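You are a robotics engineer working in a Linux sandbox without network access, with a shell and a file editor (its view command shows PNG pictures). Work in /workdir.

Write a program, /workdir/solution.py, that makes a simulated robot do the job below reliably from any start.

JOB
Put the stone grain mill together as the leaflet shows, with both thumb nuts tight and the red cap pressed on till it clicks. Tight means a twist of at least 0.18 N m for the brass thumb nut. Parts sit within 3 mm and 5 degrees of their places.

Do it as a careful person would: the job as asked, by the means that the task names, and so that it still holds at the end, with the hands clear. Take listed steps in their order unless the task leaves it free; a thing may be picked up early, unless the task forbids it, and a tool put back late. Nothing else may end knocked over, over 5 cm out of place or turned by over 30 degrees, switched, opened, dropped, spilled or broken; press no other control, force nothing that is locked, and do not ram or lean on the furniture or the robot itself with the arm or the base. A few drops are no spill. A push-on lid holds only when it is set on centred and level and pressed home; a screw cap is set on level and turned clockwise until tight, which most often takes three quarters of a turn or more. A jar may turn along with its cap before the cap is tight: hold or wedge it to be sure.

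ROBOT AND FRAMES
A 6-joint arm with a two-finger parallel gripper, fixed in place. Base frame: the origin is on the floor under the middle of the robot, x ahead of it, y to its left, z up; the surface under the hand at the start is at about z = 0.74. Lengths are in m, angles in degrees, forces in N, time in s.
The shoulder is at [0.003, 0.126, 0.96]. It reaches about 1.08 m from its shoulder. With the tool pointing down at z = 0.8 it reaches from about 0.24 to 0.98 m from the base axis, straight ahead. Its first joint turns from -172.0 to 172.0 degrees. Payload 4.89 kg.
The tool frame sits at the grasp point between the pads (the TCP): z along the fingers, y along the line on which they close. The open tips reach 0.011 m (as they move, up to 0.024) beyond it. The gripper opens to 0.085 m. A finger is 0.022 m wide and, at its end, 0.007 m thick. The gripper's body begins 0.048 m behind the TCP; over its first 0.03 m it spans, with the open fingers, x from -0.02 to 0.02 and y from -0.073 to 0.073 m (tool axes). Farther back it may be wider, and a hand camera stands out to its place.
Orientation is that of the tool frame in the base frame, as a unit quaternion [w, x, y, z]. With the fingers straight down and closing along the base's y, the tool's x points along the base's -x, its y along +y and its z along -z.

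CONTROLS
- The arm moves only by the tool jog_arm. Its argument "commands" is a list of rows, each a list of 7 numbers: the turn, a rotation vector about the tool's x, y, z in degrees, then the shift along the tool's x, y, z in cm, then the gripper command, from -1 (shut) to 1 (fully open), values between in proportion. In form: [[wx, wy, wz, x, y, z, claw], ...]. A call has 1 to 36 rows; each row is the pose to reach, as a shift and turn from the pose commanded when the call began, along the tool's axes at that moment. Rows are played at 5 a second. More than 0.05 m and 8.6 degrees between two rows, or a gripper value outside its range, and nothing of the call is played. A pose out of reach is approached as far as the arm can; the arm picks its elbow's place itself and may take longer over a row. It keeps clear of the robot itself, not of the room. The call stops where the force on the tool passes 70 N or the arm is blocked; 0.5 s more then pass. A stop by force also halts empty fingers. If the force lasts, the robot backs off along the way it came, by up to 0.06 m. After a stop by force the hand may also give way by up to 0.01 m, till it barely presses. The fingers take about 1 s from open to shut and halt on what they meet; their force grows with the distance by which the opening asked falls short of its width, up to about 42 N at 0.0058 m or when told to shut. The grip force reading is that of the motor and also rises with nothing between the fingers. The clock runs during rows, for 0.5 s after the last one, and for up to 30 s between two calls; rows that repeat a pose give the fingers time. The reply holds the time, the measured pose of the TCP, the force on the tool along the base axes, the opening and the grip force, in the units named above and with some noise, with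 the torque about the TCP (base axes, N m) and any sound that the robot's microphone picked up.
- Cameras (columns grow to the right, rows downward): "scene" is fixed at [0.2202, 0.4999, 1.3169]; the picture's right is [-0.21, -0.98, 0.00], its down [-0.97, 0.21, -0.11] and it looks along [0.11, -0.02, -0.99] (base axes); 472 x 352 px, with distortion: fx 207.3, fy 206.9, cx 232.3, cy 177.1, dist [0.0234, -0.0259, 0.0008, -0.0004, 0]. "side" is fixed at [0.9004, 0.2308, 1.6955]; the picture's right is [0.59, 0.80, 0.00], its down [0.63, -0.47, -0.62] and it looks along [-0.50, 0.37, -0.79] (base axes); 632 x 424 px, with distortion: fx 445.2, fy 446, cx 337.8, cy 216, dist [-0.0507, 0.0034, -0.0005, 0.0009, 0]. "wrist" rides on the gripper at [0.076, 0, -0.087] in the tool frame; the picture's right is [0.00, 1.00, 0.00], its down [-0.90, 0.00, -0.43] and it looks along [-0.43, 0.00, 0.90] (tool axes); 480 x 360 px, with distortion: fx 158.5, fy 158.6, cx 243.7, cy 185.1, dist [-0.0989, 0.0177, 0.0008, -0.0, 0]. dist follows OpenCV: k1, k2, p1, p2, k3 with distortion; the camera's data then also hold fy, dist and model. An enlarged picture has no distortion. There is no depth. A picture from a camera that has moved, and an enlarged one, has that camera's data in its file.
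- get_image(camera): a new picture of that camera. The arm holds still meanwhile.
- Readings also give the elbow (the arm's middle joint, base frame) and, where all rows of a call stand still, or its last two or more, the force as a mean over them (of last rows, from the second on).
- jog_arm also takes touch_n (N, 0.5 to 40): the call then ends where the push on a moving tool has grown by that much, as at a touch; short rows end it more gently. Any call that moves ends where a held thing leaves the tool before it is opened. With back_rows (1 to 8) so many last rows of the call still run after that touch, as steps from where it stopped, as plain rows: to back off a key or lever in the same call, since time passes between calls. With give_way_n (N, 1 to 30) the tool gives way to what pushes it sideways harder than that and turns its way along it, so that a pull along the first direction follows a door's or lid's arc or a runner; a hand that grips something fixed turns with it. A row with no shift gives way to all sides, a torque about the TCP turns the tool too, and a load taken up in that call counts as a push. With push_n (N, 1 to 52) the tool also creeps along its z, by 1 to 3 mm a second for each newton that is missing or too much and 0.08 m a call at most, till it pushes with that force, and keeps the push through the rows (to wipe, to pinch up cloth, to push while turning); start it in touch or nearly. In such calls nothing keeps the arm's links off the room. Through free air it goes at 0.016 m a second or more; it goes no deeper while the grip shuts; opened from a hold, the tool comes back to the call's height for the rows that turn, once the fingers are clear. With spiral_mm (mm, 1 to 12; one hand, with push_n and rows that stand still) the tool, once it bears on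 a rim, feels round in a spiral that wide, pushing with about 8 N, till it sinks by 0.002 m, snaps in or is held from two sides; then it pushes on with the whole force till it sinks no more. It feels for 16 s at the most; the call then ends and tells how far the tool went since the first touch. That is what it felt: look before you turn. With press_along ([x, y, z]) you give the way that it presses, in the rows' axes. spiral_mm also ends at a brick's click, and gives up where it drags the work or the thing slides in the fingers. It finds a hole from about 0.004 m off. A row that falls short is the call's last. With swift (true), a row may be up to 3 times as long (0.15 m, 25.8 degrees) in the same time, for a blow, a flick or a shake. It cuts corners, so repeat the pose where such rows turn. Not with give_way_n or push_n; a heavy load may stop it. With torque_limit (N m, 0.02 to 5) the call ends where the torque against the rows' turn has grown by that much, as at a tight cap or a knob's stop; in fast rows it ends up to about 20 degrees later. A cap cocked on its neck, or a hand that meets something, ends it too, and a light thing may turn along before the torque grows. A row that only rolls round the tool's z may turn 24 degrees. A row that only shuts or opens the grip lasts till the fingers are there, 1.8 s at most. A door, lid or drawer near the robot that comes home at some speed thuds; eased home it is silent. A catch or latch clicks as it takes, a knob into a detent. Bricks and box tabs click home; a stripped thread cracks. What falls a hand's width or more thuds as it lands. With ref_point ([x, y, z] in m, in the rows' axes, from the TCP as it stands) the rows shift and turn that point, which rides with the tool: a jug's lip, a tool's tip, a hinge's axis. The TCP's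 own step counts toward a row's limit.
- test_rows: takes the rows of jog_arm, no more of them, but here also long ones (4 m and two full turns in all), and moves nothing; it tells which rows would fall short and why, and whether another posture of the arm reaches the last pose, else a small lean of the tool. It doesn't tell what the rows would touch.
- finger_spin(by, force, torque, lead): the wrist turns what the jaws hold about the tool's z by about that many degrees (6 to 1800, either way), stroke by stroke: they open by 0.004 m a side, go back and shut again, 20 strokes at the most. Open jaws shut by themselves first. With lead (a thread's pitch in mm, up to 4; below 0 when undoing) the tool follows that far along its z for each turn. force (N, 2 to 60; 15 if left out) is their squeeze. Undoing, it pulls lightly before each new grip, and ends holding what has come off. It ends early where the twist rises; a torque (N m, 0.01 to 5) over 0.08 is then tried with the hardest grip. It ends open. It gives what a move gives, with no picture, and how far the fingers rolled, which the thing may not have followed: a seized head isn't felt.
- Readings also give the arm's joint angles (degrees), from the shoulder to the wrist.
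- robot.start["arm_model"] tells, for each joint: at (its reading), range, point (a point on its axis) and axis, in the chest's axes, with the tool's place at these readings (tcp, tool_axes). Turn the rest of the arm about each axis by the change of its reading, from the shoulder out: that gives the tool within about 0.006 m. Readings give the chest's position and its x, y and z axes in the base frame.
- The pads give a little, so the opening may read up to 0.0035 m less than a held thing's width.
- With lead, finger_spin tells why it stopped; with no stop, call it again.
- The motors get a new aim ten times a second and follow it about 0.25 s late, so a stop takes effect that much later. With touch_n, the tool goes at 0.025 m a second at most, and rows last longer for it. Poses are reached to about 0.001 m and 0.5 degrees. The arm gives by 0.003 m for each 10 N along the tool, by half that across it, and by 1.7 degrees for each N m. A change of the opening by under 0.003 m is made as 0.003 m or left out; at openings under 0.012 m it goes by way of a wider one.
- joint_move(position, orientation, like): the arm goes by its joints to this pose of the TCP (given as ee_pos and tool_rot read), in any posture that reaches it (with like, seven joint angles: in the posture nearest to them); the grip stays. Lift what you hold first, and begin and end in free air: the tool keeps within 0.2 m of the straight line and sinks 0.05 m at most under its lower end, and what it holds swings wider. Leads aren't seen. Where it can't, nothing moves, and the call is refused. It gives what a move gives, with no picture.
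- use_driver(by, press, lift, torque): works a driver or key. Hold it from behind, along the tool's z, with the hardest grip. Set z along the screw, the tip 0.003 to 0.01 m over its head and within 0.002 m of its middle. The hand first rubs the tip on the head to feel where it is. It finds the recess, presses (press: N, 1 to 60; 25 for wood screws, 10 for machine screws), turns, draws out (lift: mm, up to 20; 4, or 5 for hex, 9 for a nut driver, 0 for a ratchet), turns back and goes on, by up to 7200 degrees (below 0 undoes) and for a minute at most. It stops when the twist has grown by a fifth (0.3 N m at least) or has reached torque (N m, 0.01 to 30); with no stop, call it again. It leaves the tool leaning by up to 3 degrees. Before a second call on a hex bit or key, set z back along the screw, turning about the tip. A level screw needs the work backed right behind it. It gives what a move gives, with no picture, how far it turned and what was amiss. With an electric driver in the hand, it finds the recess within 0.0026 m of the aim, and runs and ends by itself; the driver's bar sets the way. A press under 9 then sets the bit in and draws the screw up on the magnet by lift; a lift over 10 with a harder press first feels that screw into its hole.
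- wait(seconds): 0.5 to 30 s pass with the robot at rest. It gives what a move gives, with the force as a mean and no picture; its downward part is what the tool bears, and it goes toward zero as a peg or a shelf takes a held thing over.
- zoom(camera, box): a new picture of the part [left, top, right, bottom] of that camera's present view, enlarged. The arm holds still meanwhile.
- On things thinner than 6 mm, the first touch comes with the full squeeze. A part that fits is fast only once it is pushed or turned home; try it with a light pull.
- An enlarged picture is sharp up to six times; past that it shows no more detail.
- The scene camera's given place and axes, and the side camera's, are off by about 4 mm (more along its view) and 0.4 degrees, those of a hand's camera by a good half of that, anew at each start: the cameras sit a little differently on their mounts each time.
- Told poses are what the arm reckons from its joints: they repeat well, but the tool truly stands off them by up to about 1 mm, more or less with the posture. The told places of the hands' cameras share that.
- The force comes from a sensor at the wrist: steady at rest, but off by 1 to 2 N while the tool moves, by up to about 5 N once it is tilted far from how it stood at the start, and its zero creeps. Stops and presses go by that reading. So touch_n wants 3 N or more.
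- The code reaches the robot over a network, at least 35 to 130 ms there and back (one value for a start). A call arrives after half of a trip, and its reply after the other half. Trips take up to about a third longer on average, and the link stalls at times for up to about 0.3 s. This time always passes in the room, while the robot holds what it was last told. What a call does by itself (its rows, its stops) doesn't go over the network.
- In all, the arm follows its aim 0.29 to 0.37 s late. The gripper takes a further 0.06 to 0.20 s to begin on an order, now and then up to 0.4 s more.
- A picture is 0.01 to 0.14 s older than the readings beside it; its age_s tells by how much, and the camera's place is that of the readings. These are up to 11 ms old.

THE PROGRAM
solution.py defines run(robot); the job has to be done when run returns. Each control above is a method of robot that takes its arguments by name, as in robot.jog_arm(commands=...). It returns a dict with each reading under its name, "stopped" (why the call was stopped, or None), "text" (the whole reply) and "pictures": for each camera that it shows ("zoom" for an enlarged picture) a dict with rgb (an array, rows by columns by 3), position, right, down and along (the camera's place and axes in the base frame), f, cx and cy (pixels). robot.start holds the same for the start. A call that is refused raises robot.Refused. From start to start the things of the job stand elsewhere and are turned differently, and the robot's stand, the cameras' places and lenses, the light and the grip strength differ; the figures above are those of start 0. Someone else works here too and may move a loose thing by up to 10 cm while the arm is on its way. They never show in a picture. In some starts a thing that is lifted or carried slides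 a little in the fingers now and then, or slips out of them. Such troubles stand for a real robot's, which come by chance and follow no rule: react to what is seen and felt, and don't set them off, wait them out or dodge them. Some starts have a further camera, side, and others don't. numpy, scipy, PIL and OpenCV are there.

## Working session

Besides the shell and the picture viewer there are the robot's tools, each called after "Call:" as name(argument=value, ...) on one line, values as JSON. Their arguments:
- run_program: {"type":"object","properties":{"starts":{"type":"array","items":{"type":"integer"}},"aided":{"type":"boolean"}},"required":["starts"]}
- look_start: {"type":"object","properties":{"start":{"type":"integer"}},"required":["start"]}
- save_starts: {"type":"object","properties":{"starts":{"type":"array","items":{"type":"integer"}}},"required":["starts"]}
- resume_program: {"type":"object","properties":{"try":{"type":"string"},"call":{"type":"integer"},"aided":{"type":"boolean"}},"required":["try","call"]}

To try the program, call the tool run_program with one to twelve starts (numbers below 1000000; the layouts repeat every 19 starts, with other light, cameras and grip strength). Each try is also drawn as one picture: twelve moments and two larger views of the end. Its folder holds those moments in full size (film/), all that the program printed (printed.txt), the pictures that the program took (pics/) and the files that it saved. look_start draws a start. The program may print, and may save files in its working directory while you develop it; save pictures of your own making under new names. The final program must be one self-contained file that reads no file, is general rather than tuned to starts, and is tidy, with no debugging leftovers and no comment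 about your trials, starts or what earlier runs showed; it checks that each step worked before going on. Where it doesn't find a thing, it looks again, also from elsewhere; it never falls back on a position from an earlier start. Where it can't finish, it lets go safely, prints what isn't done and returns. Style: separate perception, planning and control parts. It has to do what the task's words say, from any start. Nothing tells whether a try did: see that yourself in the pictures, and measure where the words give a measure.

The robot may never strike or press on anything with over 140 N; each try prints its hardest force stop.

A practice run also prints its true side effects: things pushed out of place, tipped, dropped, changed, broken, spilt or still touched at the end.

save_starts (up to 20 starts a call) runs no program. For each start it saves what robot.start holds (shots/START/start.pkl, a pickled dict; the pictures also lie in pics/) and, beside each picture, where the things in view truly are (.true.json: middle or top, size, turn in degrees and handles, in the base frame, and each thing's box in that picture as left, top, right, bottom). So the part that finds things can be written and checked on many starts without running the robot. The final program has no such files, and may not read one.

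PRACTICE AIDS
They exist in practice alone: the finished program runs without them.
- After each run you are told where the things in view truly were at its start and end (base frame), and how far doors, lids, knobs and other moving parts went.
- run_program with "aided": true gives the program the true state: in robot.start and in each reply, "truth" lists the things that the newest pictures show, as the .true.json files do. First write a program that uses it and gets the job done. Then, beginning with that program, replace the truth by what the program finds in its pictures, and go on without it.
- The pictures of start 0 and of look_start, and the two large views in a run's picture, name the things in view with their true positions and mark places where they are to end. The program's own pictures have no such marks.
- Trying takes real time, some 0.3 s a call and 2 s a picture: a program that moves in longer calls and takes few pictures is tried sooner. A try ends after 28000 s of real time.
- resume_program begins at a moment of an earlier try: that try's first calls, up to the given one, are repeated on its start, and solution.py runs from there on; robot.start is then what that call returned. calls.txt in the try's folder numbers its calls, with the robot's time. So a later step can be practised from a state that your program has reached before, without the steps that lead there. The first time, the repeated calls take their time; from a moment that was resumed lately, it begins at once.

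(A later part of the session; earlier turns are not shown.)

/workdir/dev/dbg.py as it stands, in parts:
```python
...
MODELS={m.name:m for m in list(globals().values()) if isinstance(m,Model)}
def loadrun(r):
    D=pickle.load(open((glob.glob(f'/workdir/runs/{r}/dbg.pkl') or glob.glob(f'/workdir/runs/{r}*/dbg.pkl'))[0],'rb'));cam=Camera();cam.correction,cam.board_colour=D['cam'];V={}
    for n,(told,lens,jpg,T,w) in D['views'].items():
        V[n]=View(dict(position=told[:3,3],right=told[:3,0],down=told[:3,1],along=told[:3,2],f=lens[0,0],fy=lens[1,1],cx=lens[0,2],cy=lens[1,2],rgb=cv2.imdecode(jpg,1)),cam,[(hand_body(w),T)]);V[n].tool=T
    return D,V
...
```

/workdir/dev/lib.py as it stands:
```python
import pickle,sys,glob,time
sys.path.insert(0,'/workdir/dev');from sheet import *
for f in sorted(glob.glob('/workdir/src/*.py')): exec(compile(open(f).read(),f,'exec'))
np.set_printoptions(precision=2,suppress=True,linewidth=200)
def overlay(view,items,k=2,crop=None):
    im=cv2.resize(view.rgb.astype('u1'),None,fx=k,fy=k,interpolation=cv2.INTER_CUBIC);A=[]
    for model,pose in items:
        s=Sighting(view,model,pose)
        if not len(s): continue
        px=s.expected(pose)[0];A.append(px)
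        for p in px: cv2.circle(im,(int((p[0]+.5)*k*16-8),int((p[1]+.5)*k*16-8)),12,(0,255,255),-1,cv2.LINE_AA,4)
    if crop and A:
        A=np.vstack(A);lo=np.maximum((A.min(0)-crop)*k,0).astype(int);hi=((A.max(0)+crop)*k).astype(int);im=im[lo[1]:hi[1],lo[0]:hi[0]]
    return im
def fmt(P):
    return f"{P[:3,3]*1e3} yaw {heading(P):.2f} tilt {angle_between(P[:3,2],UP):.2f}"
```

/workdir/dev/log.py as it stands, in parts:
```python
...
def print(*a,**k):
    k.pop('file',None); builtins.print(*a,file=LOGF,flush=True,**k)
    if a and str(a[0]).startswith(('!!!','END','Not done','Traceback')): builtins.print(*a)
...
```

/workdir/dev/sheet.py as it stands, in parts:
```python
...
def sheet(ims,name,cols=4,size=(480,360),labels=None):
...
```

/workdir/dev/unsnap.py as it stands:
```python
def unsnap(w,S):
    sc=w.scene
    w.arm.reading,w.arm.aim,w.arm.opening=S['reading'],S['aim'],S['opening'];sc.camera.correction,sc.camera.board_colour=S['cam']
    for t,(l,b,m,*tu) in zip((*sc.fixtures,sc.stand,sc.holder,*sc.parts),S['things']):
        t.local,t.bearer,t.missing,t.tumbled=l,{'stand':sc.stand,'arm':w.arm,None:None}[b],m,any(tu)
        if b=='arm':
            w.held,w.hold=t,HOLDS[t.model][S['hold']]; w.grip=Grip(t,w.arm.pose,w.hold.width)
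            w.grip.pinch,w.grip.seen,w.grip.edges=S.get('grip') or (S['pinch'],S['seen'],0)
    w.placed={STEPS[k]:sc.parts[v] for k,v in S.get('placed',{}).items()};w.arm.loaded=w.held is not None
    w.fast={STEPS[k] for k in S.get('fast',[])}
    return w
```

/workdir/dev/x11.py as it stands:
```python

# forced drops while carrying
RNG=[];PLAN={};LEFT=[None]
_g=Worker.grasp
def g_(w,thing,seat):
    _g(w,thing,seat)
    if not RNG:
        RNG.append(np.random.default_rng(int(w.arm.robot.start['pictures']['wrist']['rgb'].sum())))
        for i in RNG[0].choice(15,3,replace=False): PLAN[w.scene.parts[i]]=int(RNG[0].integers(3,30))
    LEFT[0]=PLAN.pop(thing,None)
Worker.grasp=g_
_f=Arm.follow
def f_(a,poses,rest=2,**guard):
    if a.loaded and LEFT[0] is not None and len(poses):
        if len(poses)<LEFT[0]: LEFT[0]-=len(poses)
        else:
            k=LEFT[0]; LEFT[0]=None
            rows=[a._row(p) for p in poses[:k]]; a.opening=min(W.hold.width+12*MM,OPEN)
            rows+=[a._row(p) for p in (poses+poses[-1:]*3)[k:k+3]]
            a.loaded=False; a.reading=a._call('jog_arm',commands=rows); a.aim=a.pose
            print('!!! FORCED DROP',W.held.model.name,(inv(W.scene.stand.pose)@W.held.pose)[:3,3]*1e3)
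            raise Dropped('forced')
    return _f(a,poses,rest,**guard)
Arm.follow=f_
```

Call:
run_program(starts=[114,115,116,117,118,119,120,121,122,123,124,125], aided=true)

```text
start 114: the program ran to its end; ended at 1560 s after 721 calls; force stops 0; side effects: none; picture: runs/031_start114/film.png
truly, at the start (base frame, m): beech mill stand middle [0.369, 0.494, 0.851], turned 177.0 degrees; bronze bush middle [0.223, 0.62, 0.765], turned -113.0 degrees; flat-sided bed stone middle [-0.025, 0.505, 0.762], turned 0.0 degrees; steel spindle middle [-0.008, 0.62, 0.84], turned 0.0 degrees; white spacer ring middle [0.017, 0.368, 0.756], turned 167.0 degrees; round runner stone middle [0.09, 0.505, 0.768], turned 0.0 degrees; beech casing middle [0.52, 0.595, 0.781], turned 0.0 degrees; copper hopper middle [0.691, 0.593, 0.778], turned -80.0 degrees; dark bridge bar middle [0.547, 0.341, 0.758], turned 179.0 degrees; black crank middle [0.094, 0.62, 0.789], turned 0.0 degrees; flour catcher middle [0.216, 0.361, 0.77], turned 179.0 degrees; black sleeve middle [0.308, 0.382, 0.777], turned 83.0 degrees; black sleeve middle [0.388, 0.593, 0.777], turned 47.0 degrees; brass thumb nut middle [0.351, 0.353, 0.759], turned 159.0 degrees; brass thumb nut middle [0.604, 0.499, 0.759], turned 165.0 degrees; red spindle cap middle [0.511, 0.4, 0.759], turned -58.0 degrees
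truly, at the end (base frame, m): beech mill stand middle [0.369, 0.494, 0.851], turned 177.0 degrees; bronze bush middle [0.37, 0.493, 0.813], turned -107.0 degrees; flat-sided bed stone middle [0.369, 0.494, 0.824], turned -3.0 degrees; steel spindle middle [0.37, 0.493, 0.89], turned -3.0 degrees; white spacer ring middle [0.37, 0.494, 0.83], turned 7.0 degrees; round runner stone middle [0.37, 0.493, 0.851], turned -3.0 degrees; beech casing middle [0.369, 0.494, 0.843], turned 4.0 degrees; copper hopper middle [0.369, 0.495, 0.892], turned -77.0 degrees; dark bridge bar middle [0.547, 0.341, 0.758], turned 179.0 degrees; black crank middle [0.094, 0.62, 0.789], turned 0.0 degrees; flour catcher middle [0.371, 0.528, 0.778], turned 177.0 degrees; black sleeve middle [0.302, 0.497, 0.899], turned 85.0 degrees; black sleeve middle [0.202, 0.537, 0.76], turned 21.0 degrees; brass thumb nut middle [0.351, 0.353, 0.759], turned 159.0 degrees; brass thumb nut middle [0.604, 0.499, 0.759], turned 165.0 degrees; red spindle cap middle [0.511, 0.4, 0.759], turned -58.0 degrees
!!! FORCED DROP bed stone [311.91 -17.8  210.96]
!!! SETBACK forced #169
!!! FORCED DROP white ring [111.72  -6.75 204.21]
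!!! SETBACK forced #271
!!! SETBACK things aren't where they were #295
!!! SETBACK the sleeve isn't where it was #509
!!! SETBACK the sleeve isn't where it was #539
!!! SETBACK the sleeve isn't where it was #569
!!! SETBACK the sleeve isn't where it was #599
!!! SETBACK the sleeve isn't where it was #629
!!! SETBACK the sleeve isn't where it was #659
!!! SETBACK the sleeve isn't where it was #689
Not done: sleeve, bridge bar, thumb nut, thumb nut, crank, red cap; the sleeve isn't where it was.
!!! SETBACK the sleeve isn't where it was #719
END real 1561 s, cpu 195, sim 1560 s, calls 721

start 115: the program ran to its end; ended at 1137 s after 541 calls; force stops 0; side effects: none; picture: runs/031_start115/film.png
truly, at the start (base frame, m): beech mill stand middle [0.472, 0.671, 0.851], turned -88.0 degrees; bronze bush middle [0.311, 0.726, 0.765], turned -136.0 degrees; flat-sided bed stone middle [0.075, 0.605, 0.762], turned 0.0 degrees; steel spindle middle [0.092, 0.72, 0.84], turned 0.0 degrees; white spacer ring middle [0.136, 0.503, 0.756], turned 111.0 degrees; round runner stone middle [0.19, 0.605, 0.768], turned 0.0 degrees; beech casing middle [0.62, 0.695, 0.781], turned 0.0 degrees; copper hopper middle [0.756, 0.677, 0.778], turned 71.0 degrees; dark bridge bar middle [0.69, 0.585, 0.758], turned 0.0 degrees; black crank middle [0.194, 0.72, 0.789], turned 0.0 degrees; flour catcher middle [0.288, 0.516, 0.77], turned 0.0 degrees; black sleeve middle [0.745, 0.488, 0.777], turned -156.0 degrees; black sleeve middle [0.597, 0.486, 0.777], turned 104.0 degrees; brass thumb nut middle [0.4, 0.465, 0.759], turned 158.0 degrees; brass thumb nut middle [0.777, 0.532, 0.759], turned -49.0 degrees; red spindle cap middle [0.292, 0.639, 0.759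], turned -11.0 degrees
truly, at the end (base frame, m): beech mill stand middle [0.472, 0.671, 0.851], turned -88.0 degrees; bronze bush middle [0.472, 0.671, 0.813], turned -154.0 degrees; flat-sided bed stone middle [0.472, 0.671, 0.824], turned -88.0 degrees; steel spindle middle [0.472, 0.671, 0.89], turned 3.0 degrees; white spacer ring middle [0.472, 0.671, 0.83], turned 109.0 degrees; round runner stone middle [0.473, 0.67, 0.851], turned 93.0 degrees; beech casing middle [0.473, 0.672, 0.843], turned 2.0 degrees; copper hopper middle [0.473, 0.673, 0.892], turned 76.0 degrees; dark bridge bar middle [0.471, 0.671, 0.964], turned 92.0 degrees; black crank middle [0.194, 0.72, 0.789], turned 0.0 degrees; flour catcher middle [0.438, 0.669, 0.778], turned -88.0 degrees; black sleeve middle [0.47, 0.739, 0.899], turned -155.0 degrees; black sleeve middle [0.475, 0.602, 0.899], turned 99.0 degrees; brass thumb nut middle [0.4, 0.465, 0.759], turned 158.0 degrees; brass thumb nut middle [0.777, 0.532, 0.759], turned -49.0 degrees; red spindle cap middle [0.292, 0.639, 0.759], turned -11.0 degrees
!!! SETBACK the part has slipped out of the fingers #162
!!! FORCED DROP sleeve [ 68.54  -0.34 190.97]
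!!! FORCED DROP sleeve [-67.96  -0.01 193.63]
!!! FORCED DROP bridge bar [ -0.04  -0.72 239.45]
!!! SETBACK the bridge bar isn't seen in its place #484
!!! SETBACK no way is found to move the bridge bar #497
!!! SETBACK no way is found to move the bridge bar #504
!!! SETBACK no way is found to move the bridge bar #511
!!! SETBACK no way is found to move the bridge bar #518
!!! SETBACK no way is found to move the bridge bar #525
!!! SETBACK no way is found to move the bridge bar #532
Not done: bridge bar, thumb nut, thumb nut, crank, red cap; no way is found to move the bridge bar.
!!! SETBACK no way is found to move the bridge bar #539
END real 1175 s, cpu 145, sim 1137 s, calls 541

start 116: the program ran to its end; ended at 2285 s after 805 calls; force stops 0; side effects: gm nut1 on the floor; picture: runs/031_start116/film.png
truly, at the start (base frame, m): beech mill stand middle [0.33, 0.57, 0.851], turned 0.0 degrees; bronze bush middle [0.212, 0.545, 0.765], turned -46.0 degrees; flat-sided bed stone middle [0.007, 0.371, 0.762], turned 74.0 degrees; steel spindle middle [-0.008, 0.62, 0.84], turned 0.0 degrees; white spacer ring middle [0.078, 0.37, 0.756], turned -27.0 degrees; round runner stone middle [0.09, 0.505, 0.768], turned 0.0 degrees; beech casing middle [0.532, 0.622, 0.781], turned 107.0 degrees; copper hopper middle [0.711, 0.57, 0.778], turned 43.0 degrees; dark bridge bar middle [0.679, 0.451, 0.758], turned -170.0 degrees; black crank middle [0.12, 0.618, 0.787], turned -74.0 degrees; flour catcher middle [0.32, 0.413, 0.77], turned -58.0 degrees; black sleeve middle [0.21, 0.608, 0.777], turned 65.0 degrees; black sleeve middle [0.417, 0.346, 0.777], turned 15.0 degrees; brass thumb nut middle [0.538, 0.461, 0.759], turned -115.0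 degrees; brass thumb nut middle [0.543, 0.36, 0.759], turned 133.0 degrees; red spindle cap middle [0.212, 0.371, 0.759], turned 131.0 degrees
truly, at the end (base frame, m): beech mill stand middle [0.33, 0.57, 0.851], turned 0.0 degrees; flat-sided bed stone middle [0.33, 0.57, 0.824], turned 0.0 degrees; steel spindle middle [0.33, 0.57, 0.89], turned 1.0 degrees; white spacer ring middle [0.329, 0.57, 0.83], turned 170.0 degrees; round runner stone middle [0.329, 0.57, 0.851], turned 1.0 degrees; beech casing middle [0.331, 0.57, 0.843], turned 106.0 degrees; copper hopper middle [0.331, 0.571, 0.892], turned 46.0 degrees; dark bridge bar middle [0.33, 0.57, 0.93], turned 180.0 degrees; black crank middle [0.12, 0.618, 0.787], turned -74.0 degrees; flour catcher middle [0.331, 0.535, 0.778], turned 0.0 degrees; black sleeve middle [0.262, 0.569, 0.899], turned 57.0 degrees; black sleeve middle [0.399, 0.57, 0.899], turned 21.0 degrees; brass thumb nut middle [1.098, -0.042, 0.014], turned -24.0 degrees; brass thumb nut middle [0.398, 0.57, 0.943], turned 105.0 degrees; red spindle cap middle [0.212, 0.371, 0.759], turned 131.0 degrees; grain mill board middle [0.33, 0.5, 0.746], turned 0.0 degrees
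!!! FORCED DROP bridge bar [ 350.88 -118.73  186.7 ]
!!! SETBACK forced #415
!!! FORCED DROP thumb nut [ -2.69 -14.29 249.31]
!!! SETBACK forced #547
!!! SETBACK the thumb nut isn't found #583
!!! SETBACK the thumb nut isn't found #618
!!! SETBACK the thumb nut isn't found #653
!!! SETBACK the thumb nut isn't found #688
!!! SETBACK the thumb nut isn't found #723
!!! SETBACK the thumb nut isn't where it was #763
Not done: thumb nut, crank, red cap; the thumb nut isn't where it was.
!!! SETBACK the thumb nut isn't where it was #803
END real 2657 s, cpu 751, sim 2285 s, calls 805

start 117: the program ran to its end; ended at 1783 s after 704 calls; force stops 0; side effects: none; picture: runs/031_start117/film.png
truly, at the start (base frame, m): beech mill stand middle [0.311, 0.711, 0.851], turned -10.0 degrees; bronze bush middle [0.445, 0.63, 0.765], turned -144.0 degrees; flat-sided bed stone middle [-0.025, 0.655, 0.762], turned 0.0 degrees; steel spindle middle [-0.008, 0.77, 0.84], turned 0.0 degrees; white spacer ring middle [-0.029, 0.551, 0.756], turned -55.0 degrees; round runner stone middle [0.09, 0.655, 0.768], turned 0.0 degrees; beech casing middle [0.495, 0.768, 0.781], turned -9.0 degrees; copper hopper middle [0.665, 0.745, 0.778], turned 0.0 degrees; dark bridge bar middle [0.59, 0.635, 0.758], turned 0.0 degrees; black crank middle [0.094, 0.77, 0.789], turned 0.0 degrees; flour catcher middle [0.308, 0.522, 0.77], turned -21.0 degrees; black sleeve middle [0.399, 0.58, 0.777], turned -177.0 degrees; black sleeve middle [0.485, 0.675, 0.777], turned -89.0 degrees; brass thumb nut middle [0.611, 0.581, 0.759], turned 21.0 degrees; brass thumb nut middle [0.514, 0.589, 0.759], turned -146.0 degrees; red spindle cap middle [0.421, 0.498, 0.759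], turned -34.0 degrees
truly, at the end (base frame, m): beech mill stand middle [0.311, 0.711, 0.851], turned -10.0 degrees; bronze bush middle [0.312, 0.711, 0.813], turned -147.0 degrees; flat-sided bed stone middle [0.312, 0.711, 0.824], turned -10.0 degrees; steel spindle middle [0.312, 0.711, 0.89], turned -9.0 degrees; white spacer ring middle [0.312, 0.711, 0.83], turned -16.0 degrees; round runner stone middle [0.312, 0.71, 0.851], turned 171.0 degrees; beech casing middle [0.311, 0.71, 0.843], turned -12.0 degrees; copper hopper middle [0.31, 0.709, 0.892], turned 5.0 degrees; dark bridge bar middle [0.312, 0.71, 0.93], turned -10.0 degrees; black crank middle [0.094, 0.77, 0.789], turned 0.0 degrees; flour catcher middle [0.305, 0.678, 0.778], turned -10.0 degrees; black sleeve middle [0.245, 0.723, 0.899], turned -153.0 degrees; black sleeve middle [0.378, 0.699, 0.899], turned -114.0 degrees; brass thumb nut middle [0.378, 0.699, 0.943], turned -2.0 degrees; brass thumb nut middle [0.31, 0.692, 0.891], turned 111.0 degrees; red spindle cap middle [0.421, 0.498, 0.759], turned -34.0 degrees
!!! SETBACK the flour catcher isn't where it was #40
!!! FORCED DROP bronze bush [-0.3  -0.27 66.64]
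!!! FORCED DROP sleeve [ 75.4  -82.98 181.22]
!!! SETBACK forced #400
!!! FORCED DROP thumb nut [-68.62  -0.11 250.57]
!!! SETBACK the thumb nut isn't seen in its place #583
!!! SETBACK no way is found to move the thumb nut #596
!!! SETBACK the thumb nut isn't where it was #609
!!! SETBACK no way is found to move the thumb nut #622
!!! SETBACK no way is found to move the thumb nut #649
!!! SETBACK no way is found to move the thumb nut #676
!!! SETBACK no way is found to move the thumb nut #689
Not done: thumb nut, crank, red cap; no way is found to move the thumb nut.
!!! SETBACK no way is found to move the thumb nut #702
END real 2094 s, cpu 395, sim 1783 s, calls 704

start 118: the program ran to its end; ended at 1930 s after 787 calls; force stops 0; side effects: none; picture: runs/031_start118/film.png
truly, at the start (base frame, m): beech mill stand middle [0.482, 0.404, 0.851], turned -97.0 degrees; bronze bush middle [0.345, 0.61, 0.765], turned 87.0 degrees; flat-sided bed stone middle [0.125, 0.505, 0.762], turned 0.0 degrees; steel spindle middle [0.142, 0.62, 0.84], turned 0.0 degrees; white spacer ring middle [0.096, 0.386, 0.756], turned 110.0 degrees; round runner stone middle [0.24, 0.505, 0.768], turned 0.0 degrees; beech casing middle [0.683, 0.616, 0.781], turned -122.0 degrees; copper hopper middle [0.85, 0.622, 0.778], turned -92.0 degrees; dark bridge bar middle [0.74, 0.485, 0.758], turned 0.0 degrees; black crank middle [0.471, 0.565, 0.764], turned 45.0 degrees; flour catcher middle [0.302, 0.352, 0.77], turned 79.0 degrees; black sleeve middle [0.622, 0.499, 0.777], turned -71.0 degrees; black sleeve middle [0.584, 0.523, 0.777], turned -8.0 degrees; brass thumb nut middle [0.829, 0.357, 0.759], turned -81.0 degrees; brass thumb nut middle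 [0.607, 0.434, 0.759], turned -89.0 degrees; red spindle cap middle [0.759, 0.337, 0.759], turned 27.0 degrees
truly, at the end (base frame, m): beech mill stand middle [0.482, 0.404, 0.851], turned -97.0 degrees; bronze bush middle [0.482, 0.404, 0.813], turned 93.0 degrees; flat-sided bed stone middle [0.482, 0.404, 0.824], turned -98.0 degrees; steel spindle middle [0.483, 0.404, 0.89], turned -6.0 degrees; white spacer ring middle [0.482, 0.404, 0.83], turned 150.0 degrees; round runner stone middle [0.482, 0.405, 0.851], turned -96.0 degrees; beech casing middle [0.481, 0.403, 0.843], turned -124.0 degrees; copper hopper middle [0.481, 0.403, 0.892], turned -112.0 degrees; dark bridge bar middle [0.483, 0.404, 0.93], turned -98.0 degrees; black crank middle [0.478, 0.359, 0.969], turned -96.0 degrees; flour catcher middle [0.448, 0.409, 0.778], turned -97.0 degrees; black sleeve middle [0.491, 0.471, 0.899], turned -69.0 degrees; black sleeve middle [0.473, 0.337, 0.899], turned -23.0 degrees; brass thumb nut middle [0.473, 0.337, 0.943], turned -104.0 degrees; brass thumb nut middle [0.491, 0.471, 0.943], turned -118.0 degrees; red spindle cap middle [0.483, 0.404, 0.973], turned 25.0 degrees
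!!! FORCED DROP bed stone [-30.18 -63.12  92.92]
!!! SETBACK forced #135
!!! SETBACK the bed stone isn't where it was #155
!!! FORCED DROP white ring [-24.01 -62.62 208.04]
!!! SETBACK forced #253
!!! SETBACK the part has slipped out of the fingers #346
!!! FORCED DROP hopper [-261.08  338.94   50.25]
!!! SETBACK forced #405
END real 2098 s, cpu 255, sim 1930 s, calls 787

start 119: the program ran to its end; ended at 791 s after 302 calls; force stops 0; side effects: none; picture: runs/031_start119/film.png
truly, at the start (base frame, m): beech mill stand middle [0.43, 0.57, 0.851], turned 0.0 degrees; bronze bush middle [0.547, 0.481, 0.765], turned -27.0 degrees; flat-sided bed stone middle [0.075, 0.505, 0.762], turned 0.0 degrees; steel spindle middle [0.092, 0.62, 0.84], turned 0.0 degrees; white spacer ring middle [0.135, 0.394, 0.756], turned 157.0 degrees; round runner stone middle [0.19, 0.505, 0.768], turned 0.0 degrees; beech casing middle [0.61, 0.585, 0.781], turned -125.0 degrees; copper hopper middle [0.791, 0.606, 0.778], turned 165.0 degrees; dark bridge bar middle [0.69, 0.485, 0.758], turned 0.0 degrees; black crank middle [0.269, 0.432, 0.764], turned -96.0 degrees; flour catcher middle [0.394, 0.406, 0.77], turned 132.0 degrees; black sleeve middle [0.79, 0.439, 0.777], turned -12.0 degrees; black sleeve middle [0.808, 0.384, 0.777], turned 95.0 degrees; brass thumb nut middle [0.744, 0.439, 0.759], turned 13.0 degrees; brass thumb nut middle [0.656, 0.442, 0.759], turned 98.0 degrees; red spindle cap middle [0.642, 0.341, 0.759], turned -167.0 degrees
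truly, at the end (base frame, m): beech mill stand middle [0.43, 0.57, 0.851], turned 0.0 degrees; bronze bush middle [0.43, 0.57, 0.813], turned -32.0 degrees; flat-sided bed stone middle [0.429, 0.57, 0.824], turned 0.0 degrees; steel spindle middle [0.325, 0.621, 0.806], turned 0.0 degrees; white spacer ring middle [0.135, 0.394, 0.756], turned 157.0 degrees; round runner stone middle [0.191, 0.504, 0.768], turned 0.0 degrees; beech casing middle [0.61, 0.585, 0.781], turned -125.0 degrees; copper hopper middle [0.791, 0.606, 0.778], turned 165.0 degrees; dark bridge bar middle [0.69, 0.485, 0.758], turned 0.0 degrees; black crank middle [0.269, 0.432, 0.764], turned -96.0 degrees; flour catcher middle [0.43, 0.536, 0.778], turned 0.0 degrees; black sleeve middle [0.79, 0.439, 0.777], turned -12.0 degrees; black sleeve middle [0.808, 0.384, 0.777], turned 95.0 degrees; brass thumb nut middle [0.744, 0.439, 0.759], turned 13.0 degrees; brass thumb nut middle [0.656, 0.442, 0.759], turned 98.0 degrees; red spindle cap middle [0.642, 0.341, 0.759], turned -167.0 degrees
!!! FORCED DROP bed stone [-233.7   -13.12  217.39]
!!! SETBACK forced #145
!!! FORCED DROP spindle [-111.75   37.49   97.78]
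!!! SETBACK forced #208
!!! SETBACK no way is found to move the spindle #236
!!! SETBACK no way is found to move the spindle #264
!!! SETBACK no way is found to move the spindle #272
!!! SETBACK no way is found to move the spindle #279
!!! SETBACK no way is found to move the spindle #286
!!! SETBACK no way is found to move the spindle #293
Not done: spindle, white ring, runner stone, casing, hopper, sleeve, sleeve, bridge bar, thumb nut, thumb nut, crank, red cap; no way is found to move the spindle.
!!! SETBACK no way is found to move the spindle #300
END real 1589 s, cpu 310, sim 791 s, calls 302

start 120: the program ran to its end; ended at 832 s after 263 calls; force stops 0; side effects: none; picture: runs/031_start120/film.png
truly, at the start (base frame, m): beech mill stand middle [0.553, 0.512, 0.851], turned 65.0 degrees; bronze bush middle [0.467, 0.285, 0.765], turned 15.0 degrees; flat-sided bed stone middle [0.175, 0.455, 0.762], turned 0.0 degrees; steel spindle middle [0.192, 0.57, 0.84], turned 0.0 degrees; white spacer ring middle [0.159, 0.334, 0.756], turned 46.0 degrees; round runner stone middle [0.29, 0.455, 0.768], turned 0.0 degrees; beech casing middle [0.72, 0.545, 0.781], turned 0.0 degrees; copper hopper middle [0.905, 0.539, 0.778], turned -22.0 degrees; dark bridge bar middle [0.911, 0.431, 0.758], turned -177.0 degrees; black crank middle [0.329, 0.573, 0.787], turned 95.0 degrees; flour catcher middle [0.581, 0.324, 0.77], turned 41.0 degrees; black sleeve middle [0.833, 0.334, 0.777], turned 51.0 degrees; black sleeve middle [0.882, 0.29, 0.777], turned -54.0 degrees; brass thumb nut middle [0.79, 0.318, 0.759], turned 79.0 degrees; brass thumb nut middle [0.802, 0.56, 0.759], turned -85.0 degrees; red spindle cap middle [0.386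, 0.434, 0.759], turned 36.0 degrees
truly, at the end (base frame, m): beech mill stand middle [0.553, 0.512, 0.851], turned 65.0 degrees; bronze bush middle [0.554, 0.515, 0.82], turned 16.0 degrees; flat-sided bed stone middle [0.175, 0.455, 0.762], turned 0.0 degrees; steel spindle middle [0.192, 0.57, 0.84], turned 0.0 degrees; white spacer ring middle [0.159, 0.334, 0.756], turned 46.0 degrees; round runner stone middle [0.29, 0.455, 0.768], turned 0.0 degrees; beech casing middle [0.761, 0.714, 0.789], turned -88.0 degrees; copper hopper middle [0.905, 0.539, 0.778], turned -22.0 degrees; dark bridge bar middle [0.911, 0.431, 0.758], turned -177.0 degrees; black crank middle [0.329, 0.573, 0.787], turned 95.0 degrees; flour catcher middle [0.584, 0.498, 0.778], turned 65.0 degrees; black sleeve middle [0.833, 0.334, 0.777], turned 51.0 degrees; black sleeve middle [0.882, 0.29, 0.777], turned -54.0 degrees; brass thumb nut middle [0.79, 0.318, 0.759], turned 79.0 degrees; brass thumb nut middle [0.802, 0.56, 0.759], turned -85.0 degrees; red spindle cap middle [0.386, 0.434, 0.759], turned 36.0 degrees
!!! FORCED DROP casing [-115.26   -5.33  221.16]
!!! SETBACK forced #45
!!! SETBACK the flour catcher isn't where it was #78
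!!! FORCED DROP bronze bush [-0.27 -0.06 78.72]
!!! SETBACK the bronze bush isn't seen in its place #171
!!! SETBACK the bronze bush isn't where it was #185
!!! SETBACK the bronze bush isn't where it was #199
!!! SETBACK the bronze bush isn't where it was #211
!!! SETBACK the bronze bush isn't where it was #224
!!! SETBACK no way is found to move the bronze bush #237
!!! SETBACK no way is found to move the bronze bush #250
Not done: bronze bush, bed stone, spindle, white ring, runner stone, casing, hopper, sleeve, sleeve, bridge bar, thumb nut, thumb nut, crank, red cap; the bronze bush isn't where it was.
!!! SETBACK the bronze bush isn't where it was #261
END real 1797 s, cpu 383, sim 832 s, calls 263

start 121: the program ran to its end; ended at 1822 s after 628 calls; force stops 0; side effects: none; picture: runs/031_start121/film.png
truly, at the start (base frame, m): beech mill stand middle [0.282, 0.584, 0.851], turned -172.0 degrees; bronze bush middle [0.266, 0.353, 0.765], turned 30.0 degrees; flat-sided bed stone middle [0.058, 0.327, 0.762], turned -163.0 degrees; steel spindle middle [-0.008, 0.57, 0.84], turned 0.0 degrees; white spacer ring middle [-0.025, 0.351, 0.756], turned 173.0 degrees; round runner stone middle [0.09, 0.455, 0.768], turned 0.0 degrees; beech casing middle [0.488, 0.55, 0.781], turned -179.0 degrees; copper hopper middle [0.614, 0.57, 0.778], turned -178.0 degrees; dark bridge bar middle [0.642, 0.368, 0.758], turned 80.0 degrees; black crank middle [0.094, 0.57, 0.789], turned 0.0 degrees; flour catcher middle [0.185, 0.345, 0.77], turned 0.0 degrees; black sleeve middle [0.573, 0.304, 0.777], turned 178.0 degrees; black sleeve middle [0.312, 0.401, 0.777], turned -127.0 degrees; brass thumb nut middle [0.361, 0.317, 0.759],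 turned -92.0 degrees; brass thumb nut middle [0.712, 0.427, 0.759], turned -35.0 degrees; red spindle cap middle [0.456, 0.464, 0.759], turned 82.0 degrees
truly, at the end (base frame, m): beech mill stand middle [0.282, 0.584, 0.851], turned -172.0 degrees; bronze bush middle [0.282, 0.584, 0.813], turned 28.0 degrees; flat-sided bed stone middle [0.283, 0.584, 0.824], turned -172.0 degrees; steel spindle middle [0.282, 0.584, 0.89], turned 8.0 degrees; white spacer ring middle [0.282, 0.584, 0.83], turned 17.0 degrees; round runner stone middle [0.282, 0.583, 0.851], turned 8.0 degrees; beech casing middle [0.281, 0.584, 0.843], turned -179.0 degrees; copper hopper middle [0.358, 0.592, 0.869], turned 157.0 degrees; dark bridge bar middle [0.642, 0.368, 0.758], turned 80.0 degrees; black crank middle [0.094, 0.57, 0.789], turned 0.0 degrees; flour catcher middle [0.277, 0.618, 0.778], turned -171.0 degrees; black sleeve middle [0.573, 0.304, 0.777], turned 178.0 degrees; black sleeve middle [0.312, 0.401, 0.777], turned -127.0 degrees; brass thumb nut middle [0.361, 0.317, 0.759], turned -92.0 degrees; brass thumb nut middle [0.712, 0.427, 0.759], turned -35.0 degrees; red spindle cap middle [0.456, 0.464, 0.759], turned 82.0 degrees
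!!! SETBACK no place is found to look from #1
!!! SETBACK no place is found to look from #3
!!! FORCED DROP white ring [334.45 171.35 221.44]
!!! SETBACK forced #214
!!! FORCED DROP runner stone [209.7   98.28  49.34]
!!! SETBACK forced #281
!!! FORCED DROP hopper [-20.67   0.17 236.8 ]
!!! SETBACK forced #380
!!! SETBACK the hopper isn't found #416
!!! SETBACK the hopper isn't found #451
!!! SETBACK the hopper isn't found #486
!!! SETBACK the hopper isn't found #521
!!! SETBACK the hopper isn't found #556
!!! SETBACK the hopper isn't found #591
Not done: hopper, sleeve, sleeve, bridge bar, thumb nut, thumb nut, crank, red cap; the hopper isn't found.
!!! SETBACK the hopper isn't found #626
END real 2666 s, cpu 914, sim 1822 s, calls 628

start 122: the program ran to its end; ended at 1493 s after 670 calls; force stops 0; side effects: none; picture: runs/031_start122/film.png
truly, at the start (base frame, m): beech mill stand middle [0.361, 0.621, 0.851], turned 86.0 degrees; bronze bush middle [0.393, 0.42, 0.765], turned 4.0 degrees; flat-sided bed stone middle [-0.025, 0.555, 0.762], turned 0.0 degrees; steel spindle middle [-0.008, 0.67, 0.84], turned 0.0 degrees; white spacer ring middle [0.003, 0.45, 0.756], turned -13.0 degrees; round runner stone middle [0.09, 0.555, 0.768], turned 0.0 degrees; beech casing middle [0.52, 0.645, 0.781], turned 0.0 degrees; copper hopper middle [0.692, 0.662, 0.778], turned 142.0 degrees; dark bridge bar middle [0.59, 0.535, 0.758], turned 0.0 degrees; black crank middle [0.187, 0.634, 0.764], turned 102.0 degrees; flour catcher middle [0.276, 0.397, 0.77], turned -72.0 degrees; black sleeve middle [0.614, 0.386, 0.777], turned -161.0 degrees; black sleeve middle [0.706, 0.507, 0.777], turned -134.0 degrees; brass thumb nut middle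 [0.289, 0.494, 0.759], turned -156.0 degrees; brass thumb nut middle [0.487, 0.452, 0.759], turned -60.0 degrees; red spindle cap middle [0.43, 0.475, 0.759], turned -67.0 degrees
truly, at the end (base frame, m): beech mill stand middle [0.361, 0.621, 0.851], turned 86.0 degrees; bronze bush middle [0.361, 0.621, 0.813], turned -27.0 degrees; flat-sided bed stone middle [0.361, 0.621, 0.824], turned -94.0 degrees; steel spindle middle [0.36, 0.621, 0.89], turned -5.0 degrees; white spacer ring middle [0.361, 0.621, 0.83], turned 1.0 degrees; round runner stone middle [0.36, 0.62, 0.851], turned -95.0 degrees; beech casing middle [0.362, 0.621, 0.843], turned 6.0 degrees; copper hopper middle [0.362, 0.621, 0.892], turned 146.0 degrees; dark bridge bar middle [0.36, 0.621, 0.965], turned 86.0 degrees; black crank middle [0.187, 0.634, 0.764], turned 102.0 degrees; flour catcher middle [0.395, 0.619, 0.778], turned 86.0 degrees; black sleeve middle [0.366, 0.689, 0.899], turned -161.0 degrees; black sleeve middle [0.357, 0.553, 0.899], turned -153.0 degrees; brass thumb nut middle [0.289, 0.494, 0.759], turned -156.0 degrees; brass thumb nut middle [0.487, 0.452, 0.759], turned -60.0 degrees; red spindle cap middle [0.43, 0.475, 0.759], turned -67.0 degrees
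!!! FORCED DROP bronze bush [-21.37  -9.91 211.82]
!!! SETBACK forced #126
!!! FORCED DROP bed stone [ -7.55 169.56 173.02]
!!! SETBACK forced #196
!!! SETBACK the bed stone can't be brought to its place #240
!!! SETBACK the bed stone can't be brought to its place #241
!!! SETBACK the part has slipped out of the fingers #527
!!! FORCED DROP bridge bar [  0.44   1.2  217.35]
!!! SETBACK the bridge bar isn't seen in its place #613
!!! SETBACK no way is found to move the bridge bar #626
!!! SETBACK no way is found to move the bridge bar #633
!!! SETBACK no way is found to move the bridge bar #640
!!! SETBACK no way is found to move the bridge bar #647
!!! SETBACK no way is found to move the bridge bar #654
!!! SETBACK no way is found to move the bridge bar #661
Not done: bridge bar, thumb nut, thumb nut, crank, red cap; no way is found to move the bridge bar.
!!! SETBACK no way is found to move the bridge bar #668
END real 1724 s, cpu 238, sim 1493 s, calls 670

start 123: the program ran to its end; ended at 2925 s after 1215 calls; force stops 0; side effects: none; picture: runs/031_start123/film.png
truly, at the start (base frame, m): beech mill stand middle [0.355, 0.72, 0.851], turned -94.0 degrees; bronze bush middle [0.368, 0.587, 0.765], turned -102.0 degrees; flat-sided bed stone middle [0.025, 0.655, 0.762], turned 0.0 degrees; steel spindle middle [0.042, 0.77, 0.84], turned 0.0 degrees; white spacer ring middle [0.024, 0.552, 0.756], turned 80.0 degrees; round runner stone middle [0.14, 0.655, 0.768], turned 0.0 degrees; beech casing middle [0.57, 0.745, 0.781], turned 0.0 degrees; copper hopper middle [0.759, 0.748, 0.778], turned -115.0 degrees; dark bridge bar middle [0.58, 0.503, 0.758], turned 179.0 degrees; black crank middle [0.144, 0.77, 0.789], turned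 0.0 degrees; flour catcher middle [0.235, 0.507, 0.77], turned -121.0 degrees; black sleeve middle [0.475, 0.773, 0.777], turned -44.0 degrees; black sleeve middle [0.424, 0.59, 0.777], turned -68.0 degrees; brass thumb nut middle [0.727, 0.585, 0.759], turned -151.0 degrees; brass thumb nut middle [0.409, 0.505, 0.759], turned -168.0 degrees; red spindle cap middle [0.611, 0.623, 0.759], turned -174.0 degrees
truly, at the end (base frame, m): beech mill stand middle [0.378, 0.694, 0.851], turned -94.0 degrees; bronze bush middle [0.378, 0.694, 0.813], turned 1.0 degrees; flat-sided bed stone middle [0.378, 0.694, 0.824], turned -94.0 degrees; steel spindle middle [0.378, 0.694, 0.89], turned -5.0 degrees; white spacer ring middle [0.378, 0.694, 0.83], turned 128.0 degrees; round runner stone middle [0.378, 0.694, 0.851], turned 86.0 degrees; beech casing middle [0.379, 0.694, 0.843], turned 24.0 degrees; copper hopper middle [0.379, 0.694, 0.892], turned -109.0 degrees; dark bridge bar middle [0.378, 0.694, 0.93], turned -93.0 degrees; black crank middle [0.374, 0.648, 0.969], turned -95.0 degrees; flour catcher middle [0.345, 0.696, 0.778], turned -94.0 degrees; black sleeve middle [0.383, 0.762, 0.899], turned 129.0 degrees; black sleeve middle [0.373, 0.626, 0.899], turned -71.0 degrees; brass thumb nut middle [0.373, 0.626, 0.943], turned -146.0 degrees; brass thumb nut middle [0.383, 0.762, 0.943], turned 104.0 degrees; red spindle cap middle [0.378, 0.694, 0.973], turned -173.0 degrees
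!!! FORCED DROP sleeve [-46.46  68.53 170.19]
!!! SETBACK forced #440
!!! FORCED DROP bridge bar [  0.74   0.16 226.43]
!!! FORCED DROP thumb nut [ 68.57  -1.05 216.09]
!!! SETBACK the thumb nut isn't seen in its place #639
!!! SETBACK the part has slipped out of the fingers #666
!!! SETBACK the thumb nut isn't seen in its place #718
!!! SETBACK the fingers missed the thumb nut #740
!!! SETBACK the thumb nut isn't seen in its place #882
!!! SETBACK there is no room to take the thumb nut #895
!!! SETBACK no way is found to move the thumb nut #903
!!! SETBACK the thumb nut isn't seen in its place #916
!!! SETBACK the thumb nut isn't seen in its place #936
!!! SETBACK the thumb nut isn't seen in its place #1012
!!! SETBACK the part has slipped out of the fingers #1037
END real 2740 s, cpu 452, sim 2925 s, calls 1215

start 124: the program ran to its end; ended at 2185 s after 884 calls; force stops 0; side effects: gm bed was dropped, not set down; gm bush was dropped, not set down; gm crank was dropped, not set down; picture: runs/031_start124/film.png
truly, at the start (base frame, m): beech mill stand middle [0.503, 0.733, 0.851], turned 11.0 degrees; bronze bush middle [0.337, 0.721, 0.765], turned 174.0 degrees; flat-sided bed stone middle [0.125, 0.655, 0.762], turned 0.0 degrees; steel spindle middle [0.142, 0.77, 0.84], turned 0.0 degrees; white spacer ring middle [0.098, 0.533, 0.756], turned 57.0 degrees; round runner stone middle [0.24, 0.655, 0.768], turned 0.0 degrees; beech casing middle [0.688, 0.748, 0.781], turned 12.0 degrees; copper hopper middle [0.854, 0.695, 0.778], turned -95.0 degrees; dark bridge bar middle [0.705, 0.659, 0.758], turned -178.0 degrees; black crank middle [0.244, 0.77, 0.789], turned 0.0 degrees; flour catcher middle [0.367, 0.501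, 0.77], turned 23.0 degrees; black sleeve middle [0.847, 0.489, 0.777], turned -15.0 degrees; black sleeve middle [0.412, 0.609, 0.777], turned 138.0 degrees; brass thumb nut middle [0.586, 0.487, 0.759], turned -78.0 degrees; brass thumb nut middle [0.671, 0.508, 0.759], turned -6.0 degrees; red spindle cap middle [0.523, 0.516, 0.759], turned 84.0 degrees
truly, at the end (base frame, m): beech mill stand middle [0.49, 0.706, 0.851], turned -1.0 degrees; bronze bush middle [0.49, 0.707, 0.813], turned 145.0 degrees; flat-sided bed stone middle [0.49, 0.707, 0.824], turned -1.0 degrees; steel spindle middle [0.489, 0.707, 0.89], turned 0.0 degrees; white spacer ring middle [0.49, 0.706, 0.83], turned 10.0 degrees; round runner stone middle [0.49, 0.707, 0.851], turned 0.0 degrees; beech casing middle [0.49, 0.707, 0.843], turned 18.0 degrees; copper hopper middle [0.49, 0.708, 0.892], turned -41.0 degrees; dark bridge bar middle [0.489, 0.707, 0.93], turned 179.0 degrees; black crank middle [0.616, 0.818, 0.76], turned -99.0 degrees; flour catcher middle [0.49, 0.673, 0.778], turned -1.0 degrees; black sleeve middle [0.423, 0.707, 0.899], turned 174.0 degrees; black sleeve middle [0.557, 0.706, 0.899], turned -110.0 degrees; brass thumb nut middle [0.422, 0.707, 0.943], turned -113.0 degrees; brass thumb nut middle [0.558, 0.706, 0.943], turned -27.0 degrees; red spindle cap middle [0.523, 0.516, 0.759], turned 84.0 degrees
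!!! FORCED DROP bronze bush [  0.45  -0.39 208.91]
!!! SETBACK the bronze bush isn't seen in its place #132
!!! SETBACK no way is found to move the bronze bush #145
!!! SETBACK no way is found to move the bronze bush #152
!!! SETBACK no way is found to move the bronze bush #159
!!! SETBACK there is no room to take the bronze bush #167
!!! SETBACK no way is found to move the bronze bush #174
!!! SETBACK no way is found to move the bronze bush #181
!!! FORCED DROP bed stone [-364.01  -55.58  209.9 ]
!!! SETBACK forced #293
!!! FORCED DROP crank [  0.59   0.77 227.31]
!!! SETBACK the crank isn't seen in its place #800
!!! SETBACK no way is found to move the crank #817
!!! SETBACK no way is found to move the crank #828
!!! SETBACK no way is found to move the crank #839
!!! SETBACK no way is found to move the crank #850
!!! SETBACK no way is found to move the crank #860
!!! SETBACK no way is found to move the crank #871
Not done: crank, red cap; no way is found to move the crank.
!!! SETBACK no way is found to move the crank #882
END real 2091 s, cpu 268, sim 2185 s, calls 884

start 125: the program ran to its end; ended at 1944 s after 824 calls; force stops 0; side effects: none; picture: runs/031_start125/film.png
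truly, at the start (base frame, m): beech mill stand middle [0.405, 0.65, 0.851], turned 178.0 degrees; bronze bush middle [0.589, 0.56, 0.765], turned -56.0 degrees; flat-sided bed stone middle [0.096, 0.484, 0.762], turned 170.0 degrees; steel spindle middle [0.142, 0.72, 0.84], turned 0.0 degrees; white spacer ring middle [0.17, 0.493, 0.756], turned 97.0 degrees; round runner stone middle [0.24, 0.605, 0.768], turned 0.0 degrees; beech casing middle [0.603, 0.464, 0.781], turned -102.0 degrees; copper hopper middle [0.844, 0.694, 0.778], turned 129.0 degrees; dark bridge bar middle [0.74, 0.585, 0.758], turned 0.0 degrees; black crank middle [0.425, 0.526, 0.764], turned -167.0 degrees; flour catcher middle [0.338, 0.441, 0.77], turned -89.0 degrees; black sleeve middle [0.851, 0.462, 0.777], turned -98.0 degrees; black sleeve middle [0.473, 0.436, 0.777], turned 165.0 degrees; brass thumb nut middle [0.645, 0.682, 0.759], turned 39.0 degrees; brass thumb nut middle [0.62, 0.607, 0.759], turned 179.0 degrees; red spindle cap middle [0.421, 0.462, 0.759], turned -153.0 degrees
truly, at the end (base frame, m): beech mill stand middle [0.405, 0.65, 0.851], turned 178.0 degrees; bronze bush middle [0.405, 0.649, 0.813], turned -56.0 degrees; flat-sided bed stone middle [0.404, 0.65, 0.824], turned 178.0 degrees; steel spindle middle [0.404, 0.649, 0.89], turned -3.0 degrees; white spacer ring middle [0.404, 0.649, 0.83], turned 55.0 degrees; round runner stone middle [0.404, 0.649, 0.851], turned -3.0 degrees; beech casing middle [0.405, 0.65, 0.843], turned -101.0 degrees; copper hopper middle [0.406, 0.65, 0.892], turned 171.0 degrees; dark bridge bar middle [0.404, 0.649, 0.93], turned -2.0 degrees; black crank middle [0.357, 0.652, 0.969], turned 177.0 degrees; flour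 catcher middle [0.406, 0.684, 0.778], turned 178.0 degrees; black sleeve middle [0.473, 0.647, 0.899], turned -1.0 degrees; black sleeve middle [0.337, 0.653, 0.899], turned 153.0 degrees; brass thumb nut middle [0.473, 0.647, 0.943], turned 7.0 degrees; brass thumb nut middle [0.337, 0.652, 0.943], turned 158.0 degrees; red spindle cap middle [0.403, 0.65, 0.973], turned -153.0 degrees
!!! FORCED DROP sleeve [ 67.19  -0.75 192.88]
!!! FORCED DROP sleeve [-282.35   54.92  157.53]
!!! SETBACK forced #435
!!! FORCED DROP bridge bar [-337.77   51.91   48.84]
!!! SETBACK forced #457
!!! SETBACK things aren't where they were #474
!!! SETBACK no way is found to move the sleeve #490
END real 1880 s, cpu 185, sim 1944 s, calls 824
```

```bash
cd /workdir
grep -H -B6 "SETBACK the part has slipped" runs/031*/log.txt | grep -E "left the tool|place \[|pick \[|set_down" | cut -c1-230; ls runs/031_start114 runs/031_start114/film
```

```text
runs/031_start115/log.txt-place ['bed stone'] #161 t=350
runs/031_start115/log.txt-    #162 jog_ar [] stopped in row 6: the held thing left the tool; the commanded pose is now the measured one at[  32.13 -356.93   92.06] F=[-0.4  0.1  0.8] T=[ 0.   -0.05  0.  ] w=7.2 
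runs/031_start118/log.txt-place ['casing'] #345 t=764
runs/031_start118/log.txt-    #346 jog_ar [] stopped in row 6: the held thing left the tool; the commanded pose is now the measured one at[-222.38  170.68  137.93] F=[-0.8 -0.2  0.4] T=[-0.03  0.   -0.09] w=0.0 ['heard: thud']
runs/031_start122/log.txt-pick ['sleeve'] #515 t=1148
runs/031_start122/log.txt-    #527 jog_ar [8] stopped in row 3: the held thing left the tool; the commanded pose is now the measured one at[ -91.53 -351.83   33.75] F=[0.2 1.  0.3] T=[-0.14  0.05 -0.03] w=0.0 
runs/031_start123/log.txt-place ['thumb nut'] #665 t=1353
runs/031_start123/log.txt-    #666 jog_ar [] stopped in row 8: the held thing left the tool; the commanded pose is now the measured one at[ 55.48 270.5  132.13] F=[ 0.  -1.4 -0.4] T=[ 0.2   0.02 -0.02] w=0.0 ['heard: thud']
runs/031_start123/log.txt-    #1037 jog_ar [8] stopped in row 3: the held thing left the tool; the commanded pose is now the measured one at[-68.29  -1.55 217.84] F=[ 0.2 -0.8  0.1] T=[0.11 0.02 0.02] w=0.0 
runs/031_start114:
calls.txt
dbg.pkl
film
film.png
log.txt
pics
printed.txt
solution.py

runs/031_start114/film:
00_0s.png
01_47s.png
02_119s.png
03_176s.png
04_258s.png
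05_362s.png
06_506s.png
07_705s.png
08_971s.png
09_1139s.png
10_1338s.png
11_1560s.png
```

```bash
cd /workdir; python3 - <<'E'
import cv2,glob,numpy as np
ims=[]
for s in (114,115,117,119,120,121,122,124):
    f=sorted(glob.glob(f'runs/031_start{s}/pics/*.png'))
    print(s,len(f),f[-1] if f else '')
E
```

```text
114 283 runs/031_start114/pics/775_zoom.png
115 197 runs/031_start115/pics/590_zoom.png
117 263 runs/031_start117/pics/760_zoom.png
119 116 runs/031_start119/pics/340_zoom.png
120 106 runs/031_start120/pics/298_zoom.png
121 250 runs/031_start121/pics/684_zoom.png
122 236 runs/031_start122/pics/721_zoom.png
124 294 runs/031_start124/pics/945_zoom.png
```

```bash
cd /workdir; cat > /tmp/d8.py <<'E'
exec(open('/workdir/dev/dbg.py').read())
ims=[];lab=[]
for s,k in ((114,[-1,-3]),(115,[-1,-2]),(117,[-1]),(119,[-1]),(120,[-1,-4]),(121,[-20]),(122,[-1]),(124,[-1,-2])):
    D,V=loadrun(f'031_start{s}'); ns=sorted(V)
    for i in k:
        n=ns[i]
        if s==121: n=[x for x in ns if x>380][0]
        ims.append(overlay(V[n],list({name:(MODELS[name],P) for _,name,P,P0,vs in D['ov'] if n in vs}.values()))); lab.append(f'{s}#{n}')
sheet(ims,'/workdir/m1.png',cols=4,size=(450,338),labels=lab)
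E
python3 /tmp/d8.py
```

```text
(no output)
```

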